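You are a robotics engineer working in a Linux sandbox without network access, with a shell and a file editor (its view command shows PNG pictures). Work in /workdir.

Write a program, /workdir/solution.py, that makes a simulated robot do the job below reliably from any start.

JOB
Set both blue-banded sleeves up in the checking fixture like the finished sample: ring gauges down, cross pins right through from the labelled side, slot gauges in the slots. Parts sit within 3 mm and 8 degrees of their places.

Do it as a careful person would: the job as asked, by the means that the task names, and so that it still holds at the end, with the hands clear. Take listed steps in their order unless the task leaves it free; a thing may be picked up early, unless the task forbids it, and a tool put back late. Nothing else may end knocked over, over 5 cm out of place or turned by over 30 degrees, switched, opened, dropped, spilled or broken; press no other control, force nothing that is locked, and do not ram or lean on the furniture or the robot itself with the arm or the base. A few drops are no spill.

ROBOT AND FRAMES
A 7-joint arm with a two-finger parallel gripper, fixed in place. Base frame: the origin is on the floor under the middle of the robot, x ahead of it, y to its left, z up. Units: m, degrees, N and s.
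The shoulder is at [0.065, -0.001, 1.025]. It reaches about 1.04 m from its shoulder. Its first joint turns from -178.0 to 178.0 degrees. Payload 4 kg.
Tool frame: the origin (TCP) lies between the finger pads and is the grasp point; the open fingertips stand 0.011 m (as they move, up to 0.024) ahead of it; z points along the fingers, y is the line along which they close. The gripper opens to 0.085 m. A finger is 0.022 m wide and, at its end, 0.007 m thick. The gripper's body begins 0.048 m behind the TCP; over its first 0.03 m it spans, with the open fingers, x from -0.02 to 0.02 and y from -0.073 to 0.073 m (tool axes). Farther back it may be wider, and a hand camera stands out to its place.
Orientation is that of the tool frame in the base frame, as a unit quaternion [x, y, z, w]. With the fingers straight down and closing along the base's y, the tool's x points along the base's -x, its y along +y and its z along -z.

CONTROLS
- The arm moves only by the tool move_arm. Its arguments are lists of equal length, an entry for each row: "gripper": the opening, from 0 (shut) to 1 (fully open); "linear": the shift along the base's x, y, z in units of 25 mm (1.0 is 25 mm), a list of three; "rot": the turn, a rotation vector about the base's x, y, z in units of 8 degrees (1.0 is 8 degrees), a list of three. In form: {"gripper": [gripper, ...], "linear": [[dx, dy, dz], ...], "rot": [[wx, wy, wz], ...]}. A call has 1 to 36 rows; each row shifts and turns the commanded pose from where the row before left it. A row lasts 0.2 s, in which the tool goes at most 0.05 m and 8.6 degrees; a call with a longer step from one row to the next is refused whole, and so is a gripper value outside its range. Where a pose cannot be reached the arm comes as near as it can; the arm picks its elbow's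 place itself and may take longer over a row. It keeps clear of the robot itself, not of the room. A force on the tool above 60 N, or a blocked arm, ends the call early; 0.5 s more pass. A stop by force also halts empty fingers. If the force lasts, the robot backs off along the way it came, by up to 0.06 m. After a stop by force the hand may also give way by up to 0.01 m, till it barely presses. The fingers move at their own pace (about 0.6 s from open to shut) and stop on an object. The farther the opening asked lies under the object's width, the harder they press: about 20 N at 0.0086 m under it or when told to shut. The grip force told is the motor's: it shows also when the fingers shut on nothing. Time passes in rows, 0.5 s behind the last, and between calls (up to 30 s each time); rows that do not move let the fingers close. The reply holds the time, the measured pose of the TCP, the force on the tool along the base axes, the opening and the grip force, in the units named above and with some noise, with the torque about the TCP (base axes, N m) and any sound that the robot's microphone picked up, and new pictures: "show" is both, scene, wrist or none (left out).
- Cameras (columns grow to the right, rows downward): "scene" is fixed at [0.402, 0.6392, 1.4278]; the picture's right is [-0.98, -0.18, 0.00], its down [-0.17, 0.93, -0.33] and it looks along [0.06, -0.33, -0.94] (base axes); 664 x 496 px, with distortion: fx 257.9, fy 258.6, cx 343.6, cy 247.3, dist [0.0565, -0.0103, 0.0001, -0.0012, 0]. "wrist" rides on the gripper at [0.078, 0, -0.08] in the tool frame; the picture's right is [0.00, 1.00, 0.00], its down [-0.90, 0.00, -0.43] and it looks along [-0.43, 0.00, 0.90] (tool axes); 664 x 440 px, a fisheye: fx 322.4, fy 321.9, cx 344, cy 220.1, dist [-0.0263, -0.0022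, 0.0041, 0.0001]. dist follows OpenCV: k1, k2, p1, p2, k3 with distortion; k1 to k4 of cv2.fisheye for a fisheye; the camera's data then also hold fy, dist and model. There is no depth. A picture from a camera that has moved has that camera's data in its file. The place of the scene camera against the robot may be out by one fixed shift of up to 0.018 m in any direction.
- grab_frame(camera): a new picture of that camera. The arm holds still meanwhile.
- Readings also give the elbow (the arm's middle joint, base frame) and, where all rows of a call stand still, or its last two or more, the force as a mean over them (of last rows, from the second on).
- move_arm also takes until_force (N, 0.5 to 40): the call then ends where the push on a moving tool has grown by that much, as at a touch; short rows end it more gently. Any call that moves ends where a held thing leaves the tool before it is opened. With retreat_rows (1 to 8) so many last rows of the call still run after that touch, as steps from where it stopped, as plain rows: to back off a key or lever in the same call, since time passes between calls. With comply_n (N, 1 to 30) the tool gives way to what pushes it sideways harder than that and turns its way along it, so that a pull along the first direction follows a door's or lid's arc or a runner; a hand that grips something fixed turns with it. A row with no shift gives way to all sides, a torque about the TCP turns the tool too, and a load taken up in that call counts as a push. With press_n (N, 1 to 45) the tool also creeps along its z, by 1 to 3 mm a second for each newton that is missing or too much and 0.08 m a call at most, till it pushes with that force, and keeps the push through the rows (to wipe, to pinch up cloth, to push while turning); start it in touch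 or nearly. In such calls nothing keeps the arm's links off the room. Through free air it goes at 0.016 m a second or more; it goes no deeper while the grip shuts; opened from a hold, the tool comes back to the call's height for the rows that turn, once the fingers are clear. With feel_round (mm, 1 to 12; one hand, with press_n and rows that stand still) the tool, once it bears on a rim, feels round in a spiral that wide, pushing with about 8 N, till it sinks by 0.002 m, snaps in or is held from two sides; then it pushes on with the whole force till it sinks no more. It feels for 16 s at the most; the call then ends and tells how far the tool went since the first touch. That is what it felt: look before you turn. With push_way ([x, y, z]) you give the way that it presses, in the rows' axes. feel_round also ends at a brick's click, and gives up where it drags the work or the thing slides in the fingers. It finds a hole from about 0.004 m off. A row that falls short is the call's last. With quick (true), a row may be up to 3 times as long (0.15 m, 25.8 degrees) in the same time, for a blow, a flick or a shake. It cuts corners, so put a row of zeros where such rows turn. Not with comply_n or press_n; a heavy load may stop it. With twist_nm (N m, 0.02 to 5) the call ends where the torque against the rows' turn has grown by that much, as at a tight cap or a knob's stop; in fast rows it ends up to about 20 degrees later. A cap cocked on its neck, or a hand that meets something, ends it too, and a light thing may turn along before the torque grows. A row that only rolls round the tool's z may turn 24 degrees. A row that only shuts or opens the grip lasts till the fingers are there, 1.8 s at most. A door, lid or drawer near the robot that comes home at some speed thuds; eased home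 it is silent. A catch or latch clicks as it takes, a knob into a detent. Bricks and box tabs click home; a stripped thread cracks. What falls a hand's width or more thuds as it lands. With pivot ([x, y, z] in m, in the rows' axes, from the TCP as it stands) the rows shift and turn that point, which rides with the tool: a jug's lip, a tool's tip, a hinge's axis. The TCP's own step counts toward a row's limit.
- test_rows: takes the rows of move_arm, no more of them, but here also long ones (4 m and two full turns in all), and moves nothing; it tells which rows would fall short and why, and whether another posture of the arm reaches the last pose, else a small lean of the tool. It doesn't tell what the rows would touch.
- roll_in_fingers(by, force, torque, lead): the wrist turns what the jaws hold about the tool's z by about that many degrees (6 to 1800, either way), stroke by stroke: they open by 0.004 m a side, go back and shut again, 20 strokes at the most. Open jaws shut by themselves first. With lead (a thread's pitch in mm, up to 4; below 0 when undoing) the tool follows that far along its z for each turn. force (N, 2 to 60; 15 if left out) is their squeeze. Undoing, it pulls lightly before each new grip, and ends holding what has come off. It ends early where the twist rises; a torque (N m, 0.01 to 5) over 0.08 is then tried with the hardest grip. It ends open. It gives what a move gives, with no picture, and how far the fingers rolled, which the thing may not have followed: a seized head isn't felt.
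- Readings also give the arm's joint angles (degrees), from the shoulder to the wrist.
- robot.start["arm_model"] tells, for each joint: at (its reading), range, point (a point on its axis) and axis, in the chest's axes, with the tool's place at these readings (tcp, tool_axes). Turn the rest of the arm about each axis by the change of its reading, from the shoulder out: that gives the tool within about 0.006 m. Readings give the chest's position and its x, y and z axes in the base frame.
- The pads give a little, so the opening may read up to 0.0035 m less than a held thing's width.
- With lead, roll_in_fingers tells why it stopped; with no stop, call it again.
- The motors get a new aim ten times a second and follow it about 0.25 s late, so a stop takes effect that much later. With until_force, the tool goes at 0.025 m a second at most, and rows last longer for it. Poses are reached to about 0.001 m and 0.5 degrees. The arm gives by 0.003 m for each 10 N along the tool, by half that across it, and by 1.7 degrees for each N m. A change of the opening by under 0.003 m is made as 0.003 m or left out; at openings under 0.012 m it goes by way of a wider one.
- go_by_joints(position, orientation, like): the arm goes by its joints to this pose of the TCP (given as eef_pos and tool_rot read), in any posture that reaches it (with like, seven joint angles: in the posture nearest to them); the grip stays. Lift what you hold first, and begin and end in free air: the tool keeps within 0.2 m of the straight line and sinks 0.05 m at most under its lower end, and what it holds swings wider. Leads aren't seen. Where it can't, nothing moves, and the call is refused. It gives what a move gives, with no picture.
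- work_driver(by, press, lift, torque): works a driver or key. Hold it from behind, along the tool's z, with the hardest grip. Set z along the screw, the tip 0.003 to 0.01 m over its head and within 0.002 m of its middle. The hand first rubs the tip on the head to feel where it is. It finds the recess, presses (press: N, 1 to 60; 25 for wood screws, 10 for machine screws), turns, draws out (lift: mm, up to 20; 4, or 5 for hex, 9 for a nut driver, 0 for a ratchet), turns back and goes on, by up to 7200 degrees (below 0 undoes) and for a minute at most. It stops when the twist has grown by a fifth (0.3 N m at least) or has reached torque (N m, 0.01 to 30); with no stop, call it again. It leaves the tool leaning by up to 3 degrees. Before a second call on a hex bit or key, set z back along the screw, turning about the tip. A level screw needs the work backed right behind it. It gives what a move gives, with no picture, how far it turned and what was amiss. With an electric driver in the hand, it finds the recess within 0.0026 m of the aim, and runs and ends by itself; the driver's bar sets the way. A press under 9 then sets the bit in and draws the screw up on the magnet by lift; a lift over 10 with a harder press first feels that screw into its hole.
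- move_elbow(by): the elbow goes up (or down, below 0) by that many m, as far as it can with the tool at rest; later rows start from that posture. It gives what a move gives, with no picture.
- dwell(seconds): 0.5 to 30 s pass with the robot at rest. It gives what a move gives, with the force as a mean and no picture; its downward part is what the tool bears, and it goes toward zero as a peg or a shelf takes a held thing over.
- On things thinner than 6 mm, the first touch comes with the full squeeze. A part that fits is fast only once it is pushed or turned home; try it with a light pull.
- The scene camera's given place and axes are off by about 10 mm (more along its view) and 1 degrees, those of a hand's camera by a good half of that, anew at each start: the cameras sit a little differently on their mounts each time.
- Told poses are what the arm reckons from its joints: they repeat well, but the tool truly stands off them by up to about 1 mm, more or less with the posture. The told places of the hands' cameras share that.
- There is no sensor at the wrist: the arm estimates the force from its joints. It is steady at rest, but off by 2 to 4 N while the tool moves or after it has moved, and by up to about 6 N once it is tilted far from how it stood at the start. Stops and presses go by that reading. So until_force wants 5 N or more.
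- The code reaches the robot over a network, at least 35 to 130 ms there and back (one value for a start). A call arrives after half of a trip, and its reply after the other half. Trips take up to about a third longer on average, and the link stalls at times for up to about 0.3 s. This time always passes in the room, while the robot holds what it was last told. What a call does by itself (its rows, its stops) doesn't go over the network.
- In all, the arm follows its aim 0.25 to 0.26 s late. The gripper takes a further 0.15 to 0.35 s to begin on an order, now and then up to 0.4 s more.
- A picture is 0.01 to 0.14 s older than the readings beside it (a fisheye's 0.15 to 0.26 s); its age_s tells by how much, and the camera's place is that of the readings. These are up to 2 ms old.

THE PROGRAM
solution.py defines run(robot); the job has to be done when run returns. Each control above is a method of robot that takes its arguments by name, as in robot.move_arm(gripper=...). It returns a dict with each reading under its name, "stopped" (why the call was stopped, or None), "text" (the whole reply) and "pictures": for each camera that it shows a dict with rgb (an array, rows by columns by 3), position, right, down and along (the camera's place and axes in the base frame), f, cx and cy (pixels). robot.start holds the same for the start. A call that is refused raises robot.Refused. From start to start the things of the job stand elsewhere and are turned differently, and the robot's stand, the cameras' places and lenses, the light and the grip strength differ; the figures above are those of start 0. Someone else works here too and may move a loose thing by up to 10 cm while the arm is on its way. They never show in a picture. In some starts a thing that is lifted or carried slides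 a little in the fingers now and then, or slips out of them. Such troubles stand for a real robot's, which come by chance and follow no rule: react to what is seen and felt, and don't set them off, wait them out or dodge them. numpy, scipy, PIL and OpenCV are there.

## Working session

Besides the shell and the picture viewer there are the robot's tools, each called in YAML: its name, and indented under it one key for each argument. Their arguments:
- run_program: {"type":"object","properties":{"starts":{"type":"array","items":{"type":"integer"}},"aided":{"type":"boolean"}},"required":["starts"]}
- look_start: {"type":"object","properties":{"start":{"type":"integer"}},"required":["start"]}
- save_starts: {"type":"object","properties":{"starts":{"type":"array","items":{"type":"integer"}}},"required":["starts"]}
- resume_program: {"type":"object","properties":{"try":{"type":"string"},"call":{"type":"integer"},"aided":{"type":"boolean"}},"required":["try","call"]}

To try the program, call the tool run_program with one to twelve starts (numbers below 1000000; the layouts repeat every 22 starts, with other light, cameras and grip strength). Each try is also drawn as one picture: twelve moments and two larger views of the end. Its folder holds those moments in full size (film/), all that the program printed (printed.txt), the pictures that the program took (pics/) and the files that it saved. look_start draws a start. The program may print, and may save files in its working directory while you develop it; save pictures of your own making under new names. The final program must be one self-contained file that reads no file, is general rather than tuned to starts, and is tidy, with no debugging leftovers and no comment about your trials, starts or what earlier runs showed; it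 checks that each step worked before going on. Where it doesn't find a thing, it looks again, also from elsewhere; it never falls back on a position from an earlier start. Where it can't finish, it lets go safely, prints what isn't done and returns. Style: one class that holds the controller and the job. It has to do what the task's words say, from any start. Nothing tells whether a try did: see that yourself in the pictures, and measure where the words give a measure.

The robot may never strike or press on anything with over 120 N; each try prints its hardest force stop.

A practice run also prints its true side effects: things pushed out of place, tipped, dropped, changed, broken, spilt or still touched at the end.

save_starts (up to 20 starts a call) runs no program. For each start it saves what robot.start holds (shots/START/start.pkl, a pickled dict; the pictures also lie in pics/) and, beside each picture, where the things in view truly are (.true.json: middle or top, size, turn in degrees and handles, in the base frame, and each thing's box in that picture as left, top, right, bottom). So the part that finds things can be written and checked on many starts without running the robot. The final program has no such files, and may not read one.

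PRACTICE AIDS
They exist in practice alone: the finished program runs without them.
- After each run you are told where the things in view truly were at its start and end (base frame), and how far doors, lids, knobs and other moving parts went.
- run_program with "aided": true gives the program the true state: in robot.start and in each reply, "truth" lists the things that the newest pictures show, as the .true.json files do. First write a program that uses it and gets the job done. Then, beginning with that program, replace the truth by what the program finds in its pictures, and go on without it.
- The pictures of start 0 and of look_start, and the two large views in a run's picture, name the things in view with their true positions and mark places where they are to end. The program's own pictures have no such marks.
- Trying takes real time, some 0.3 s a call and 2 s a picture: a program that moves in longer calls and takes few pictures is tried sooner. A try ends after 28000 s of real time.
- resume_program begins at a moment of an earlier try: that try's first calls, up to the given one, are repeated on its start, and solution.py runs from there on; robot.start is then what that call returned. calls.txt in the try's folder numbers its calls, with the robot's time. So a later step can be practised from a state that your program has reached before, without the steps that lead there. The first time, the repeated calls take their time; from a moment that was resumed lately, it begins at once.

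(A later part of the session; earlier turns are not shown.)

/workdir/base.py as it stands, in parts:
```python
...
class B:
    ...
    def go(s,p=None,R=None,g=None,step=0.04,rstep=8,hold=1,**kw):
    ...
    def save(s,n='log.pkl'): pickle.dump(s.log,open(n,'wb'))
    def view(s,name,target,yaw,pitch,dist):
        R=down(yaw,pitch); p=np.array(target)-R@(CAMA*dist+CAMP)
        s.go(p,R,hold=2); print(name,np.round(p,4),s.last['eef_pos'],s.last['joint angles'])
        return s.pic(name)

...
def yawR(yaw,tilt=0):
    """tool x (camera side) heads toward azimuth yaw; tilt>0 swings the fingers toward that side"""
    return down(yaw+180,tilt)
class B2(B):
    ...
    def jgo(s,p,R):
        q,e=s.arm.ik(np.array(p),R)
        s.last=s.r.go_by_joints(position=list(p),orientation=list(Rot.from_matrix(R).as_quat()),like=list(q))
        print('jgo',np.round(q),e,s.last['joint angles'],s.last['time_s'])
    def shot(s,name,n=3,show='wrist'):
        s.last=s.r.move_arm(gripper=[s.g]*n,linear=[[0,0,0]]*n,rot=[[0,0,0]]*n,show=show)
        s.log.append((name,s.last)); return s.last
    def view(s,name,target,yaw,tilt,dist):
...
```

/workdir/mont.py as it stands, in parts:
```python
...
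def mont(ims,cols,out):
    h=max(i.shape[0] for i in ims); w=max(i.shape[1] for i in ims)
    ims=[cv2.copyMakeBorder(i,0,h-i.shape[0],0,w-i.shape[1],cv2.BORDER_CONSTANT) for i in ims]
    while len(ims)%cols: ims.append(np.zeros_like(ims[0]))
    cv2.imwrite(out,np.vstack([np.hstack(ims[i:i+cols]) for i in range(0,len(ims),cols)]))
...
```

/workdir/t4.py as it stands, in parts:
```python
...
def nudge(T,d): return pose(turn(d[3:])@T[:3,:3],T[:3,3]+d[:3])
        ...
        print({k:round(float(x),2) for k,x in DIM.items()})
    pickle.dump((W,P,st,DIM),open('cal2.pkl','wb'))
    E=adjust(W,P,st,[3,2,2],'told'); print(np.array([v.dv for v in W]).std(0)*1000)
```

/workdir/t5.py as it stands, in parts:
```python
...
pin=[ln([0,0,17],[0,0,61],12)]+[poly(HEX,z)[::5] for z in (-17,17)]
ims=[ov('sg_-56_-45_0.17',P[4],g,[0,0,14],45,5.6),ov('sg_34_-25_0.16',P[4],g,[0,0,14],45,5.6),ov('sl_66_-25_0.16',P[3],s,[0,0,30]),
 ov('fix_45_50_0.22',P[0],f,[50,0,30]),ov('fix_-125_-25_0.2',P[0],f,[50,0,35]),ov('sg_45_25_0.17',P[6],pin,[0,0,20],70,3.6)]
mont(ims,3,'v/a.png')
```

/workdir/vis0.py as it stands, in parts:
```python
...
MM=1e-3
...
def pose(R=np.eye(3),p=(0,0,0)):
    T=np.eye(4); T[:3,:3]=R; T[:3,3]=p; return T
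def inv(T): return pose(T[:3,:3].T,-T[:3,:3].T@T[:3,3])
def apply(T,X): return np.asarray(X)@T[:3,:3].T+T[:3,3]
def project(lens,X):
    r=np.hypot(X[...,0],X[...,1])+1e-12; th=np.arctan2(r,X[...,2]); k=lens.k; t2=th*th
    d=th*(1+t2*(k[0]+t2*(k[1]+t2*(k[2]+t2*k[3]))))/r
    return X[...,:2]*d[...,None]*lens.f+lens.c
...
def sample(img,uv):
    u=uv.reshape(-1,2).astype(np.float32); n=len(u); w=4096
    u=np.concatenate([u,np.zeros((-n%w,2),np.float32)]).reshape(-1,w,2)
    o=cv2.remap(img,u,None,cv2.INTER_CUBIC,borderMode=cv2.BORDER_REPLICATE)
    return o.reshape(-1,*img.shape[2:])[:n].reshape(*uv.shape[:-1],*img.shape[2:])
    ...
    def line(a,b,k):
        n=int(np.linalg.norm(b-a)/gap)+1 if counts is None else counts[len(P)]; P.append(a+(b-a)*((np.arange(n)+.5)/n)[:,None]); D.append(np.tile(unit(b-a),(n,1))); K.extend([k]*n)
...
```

View /workdir/v/a.png

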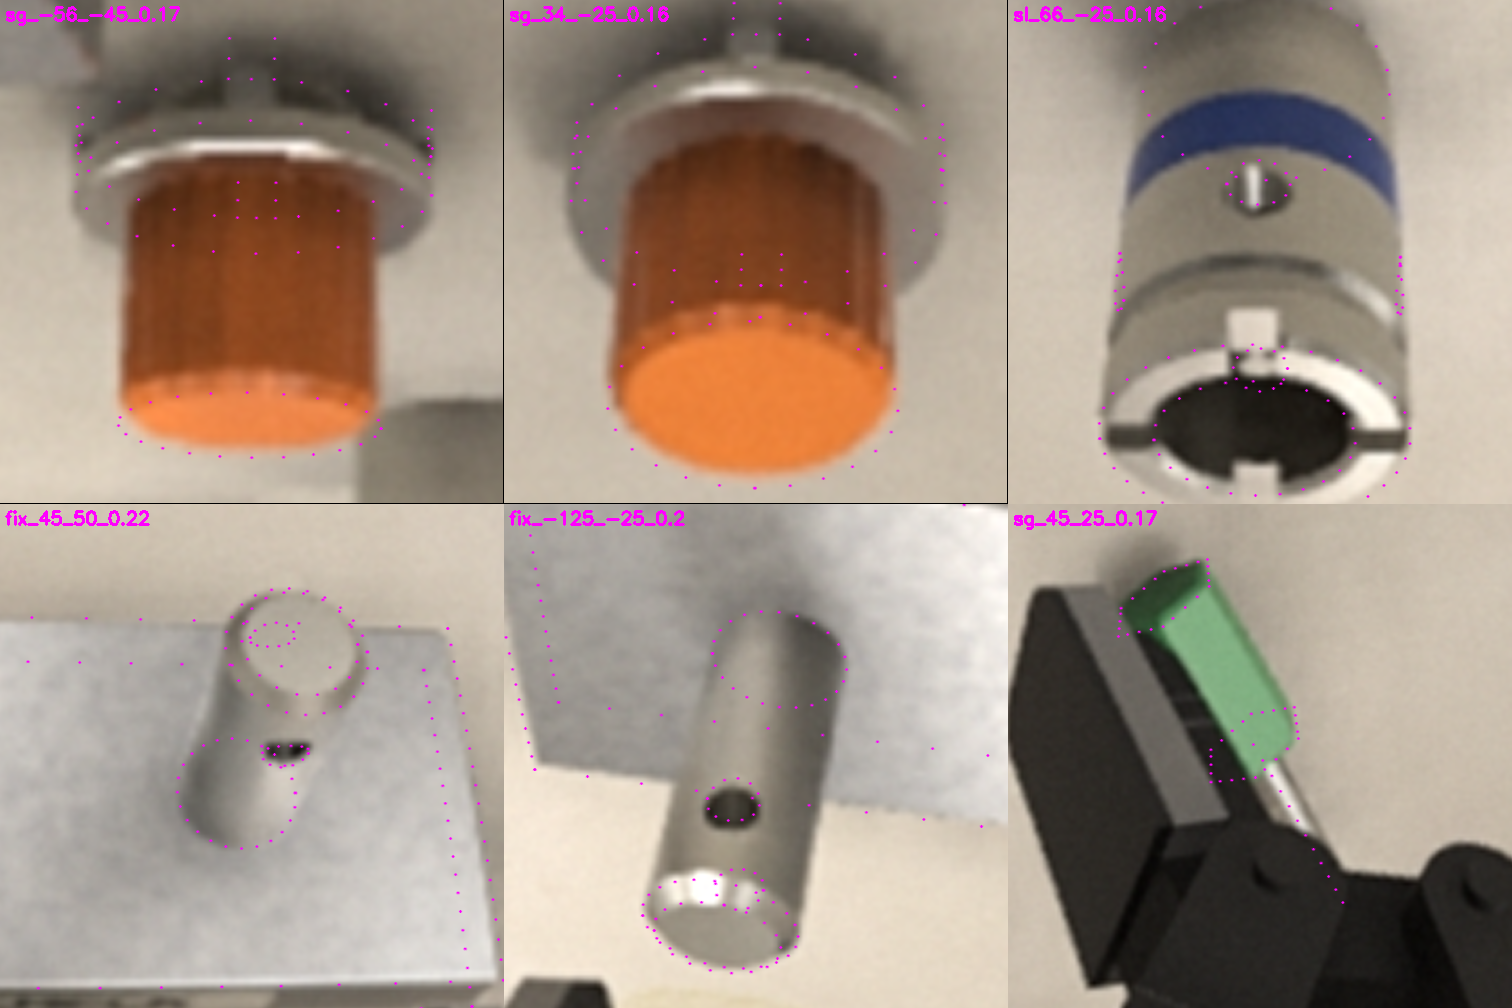

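```bash
cd /workdir; cat > t6.py <<'EOF'
from t4 import *
W,P,st,D=pickle.load(open('cal2.pkl','rb')); V={v.name:v for v in W}
def plane(name,T,f,a,b,s=10):
    v=V[name]; cam=nudge(v.tool,v.dv)@st.M
    A,B=np.meshgrid(np.arange(*a,1/s),np.arange(*b,1/s)); X=np.stack(f(A,B),-1)*MM
    im=np.clip(sample(v.img,project(v.lens,apply(inv(cam)@T,X))),0,255).astype(np.uint8)[:,:,::-1].copy()
    for z in range(int(np.ceil(b[0])),int(b[1])):
        y=int((z-b[0])*s); cv2.line(im,(0,y),(14 if z%5==0 else 6,y),(255,0,255),1)
        if z%5==0: cv2.putText(im,str(z),(16,y+4),0,0.4,(255,0,255),1); cv2.line(im,(im.shape[1]//2-2,y),(im.shape[1]//2+2,y),(255,0,255),1)
    for z in range(int(np.ceil(a[0])),int(a[1])):
        x=int((z-a[0])*s); cv2.line(im,(x,0),(x,14 if z%5==0 else 6),(255,0,255),1)
    return im
cyl=lambda R,ang:(lambda A,B:(R*np.cos(A/R+np.radians(ang)),R*np.sin(A/R+np.radians(ang)),B))
post=P[0].T@pose(p=[.05,0,0])
ims=[plane('sl_66_-25_0.16',P[3].T,cyl(17,-90),(-12,12),(10,60)),plane('sl_-25_-25_0.16',P[3].T,cyl(17,180),(-12,12),(10,60)),
plane('fix_-125_-25_0.2',post,cyl(10.5,-90),(-12,12),(20,70)),plane('fix_45_0_0.2',post,cyl(10.5,90),(-12,12),(20,70)),
plane('sg_-56_-45_0.17',P[4].T,cyl(17,90),(-12,12),(-5,35)),plane('sg_34_-25_0.16',P[4].T,cyl(17,180),(-12,12),(-5,35))]
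top=[plane('sl_45_25_0.17',P[3].T,lambda A,B:(A,B,58+0*A),(-20,20),(-20,20)),plane('fix_-125_-25_0.2',P[0].T,lambda A,B:(A,-35+0*A,B),(-25,25),(-5,25)),plane('fix_45_25_0.2',P[6].T,lambda A,B:(B,0*A,A),(12,66),(-12,12))]
mont(ims,6,'v/a.png'); mont(top,3,'v/b.png'); a=cv2.imread('v/a.png'); b=cv2.imread('v/b.png'); mont([a,b],1,'v/a.png')
EOF
python3 t6.py
```

```text
(no output)
```

View /workdir/v/a.png

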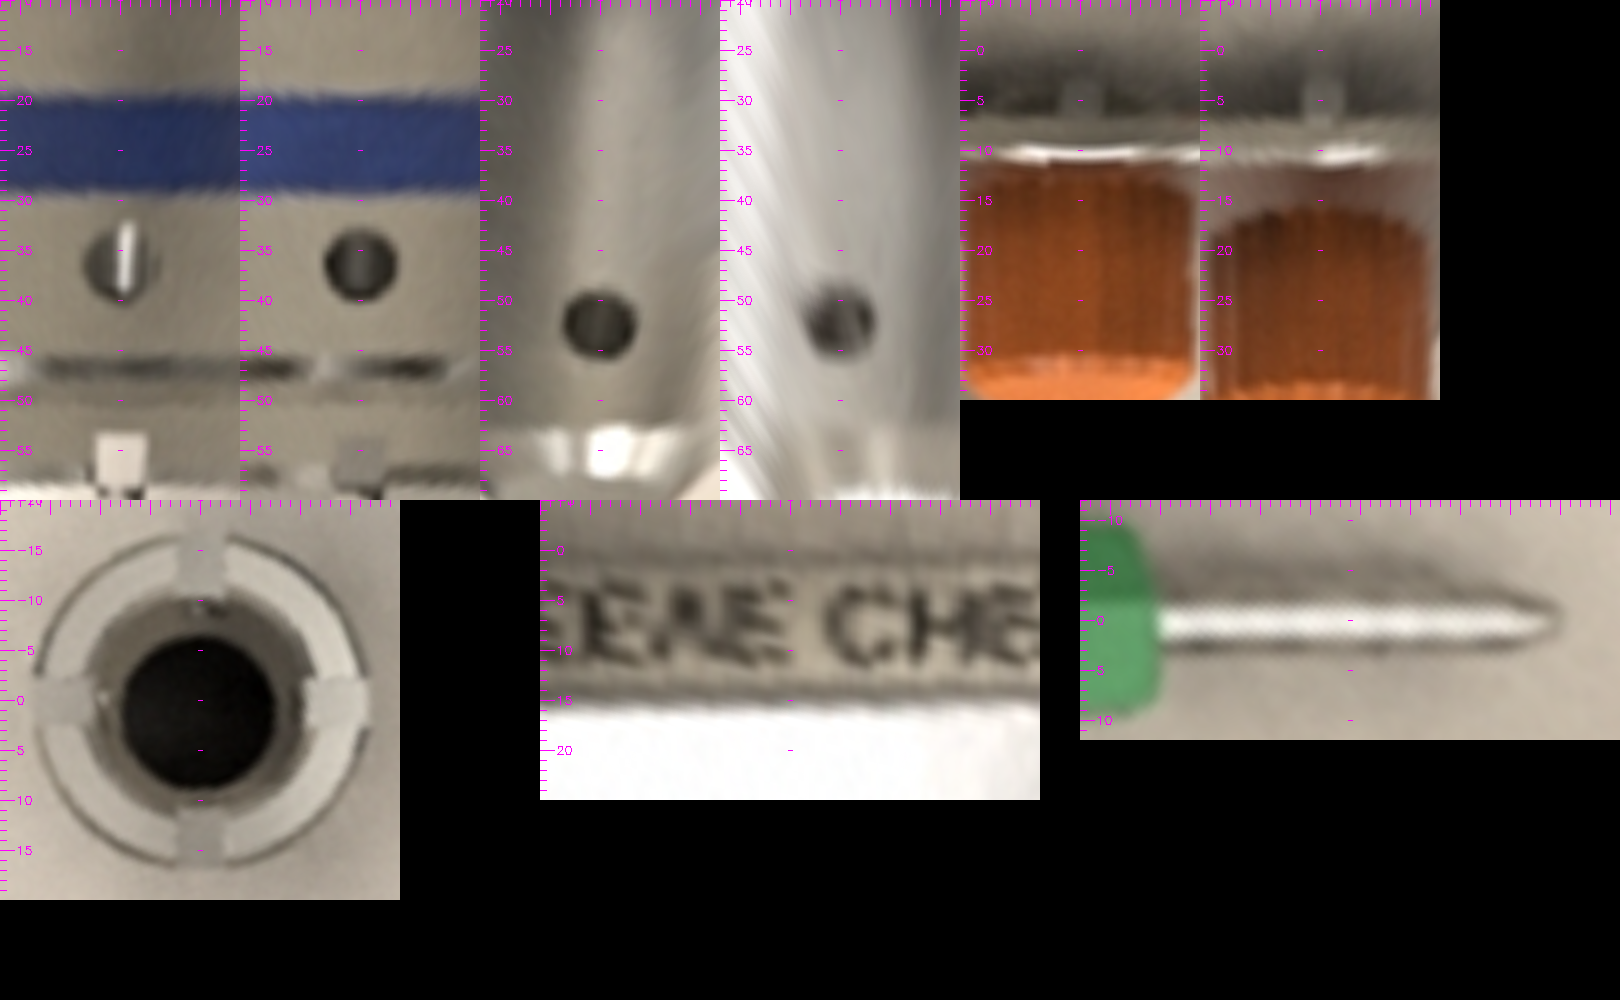

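```bash
cd /workdir; cat base.py > solution.py; cat >> solution.py <<'EOF'
def run(robot):
    b=B2(robot); truth={}
    def note(o):
        for t in o.get('truth',[]):
            if 'centre' in t: truth[(t['name'],tuple(t['centre']))]=t
    first=True
    for az in [-5,20,45,70,95]:
        a=np.radians(az); p=[0.06+0.43*np.cos(a),0.43*np.sin(a),1.02]
        if first: b.jgo(p,yawR(az,20)); first=False
        else: b.go(p,yawR(az,20),hold=0)
        note(b.shot(f'sweep{az}',2))
    fx=[t for t in truth.values() if t['name']=='checking fixture'][0]
    c=np.array(fx['centre']); n=fx['yaw']+90
    b.go([c[0]*.9,c[1]*.9,1.0],yawR(n))
    for yaw,tilt,d in [(n,55,0.26),(n,5,0.2),(n+70,0,0.22),(n,25,0.22),(n-70,0,0.22)]:
        b.view(f'fix_{yaw}_{tilt}_{d}',c,yaw,tilt,d); note(b.last)
    b.log.append(('truth',list(truth.values())))
    b.save()
EOF
```

```text
(no output)
```

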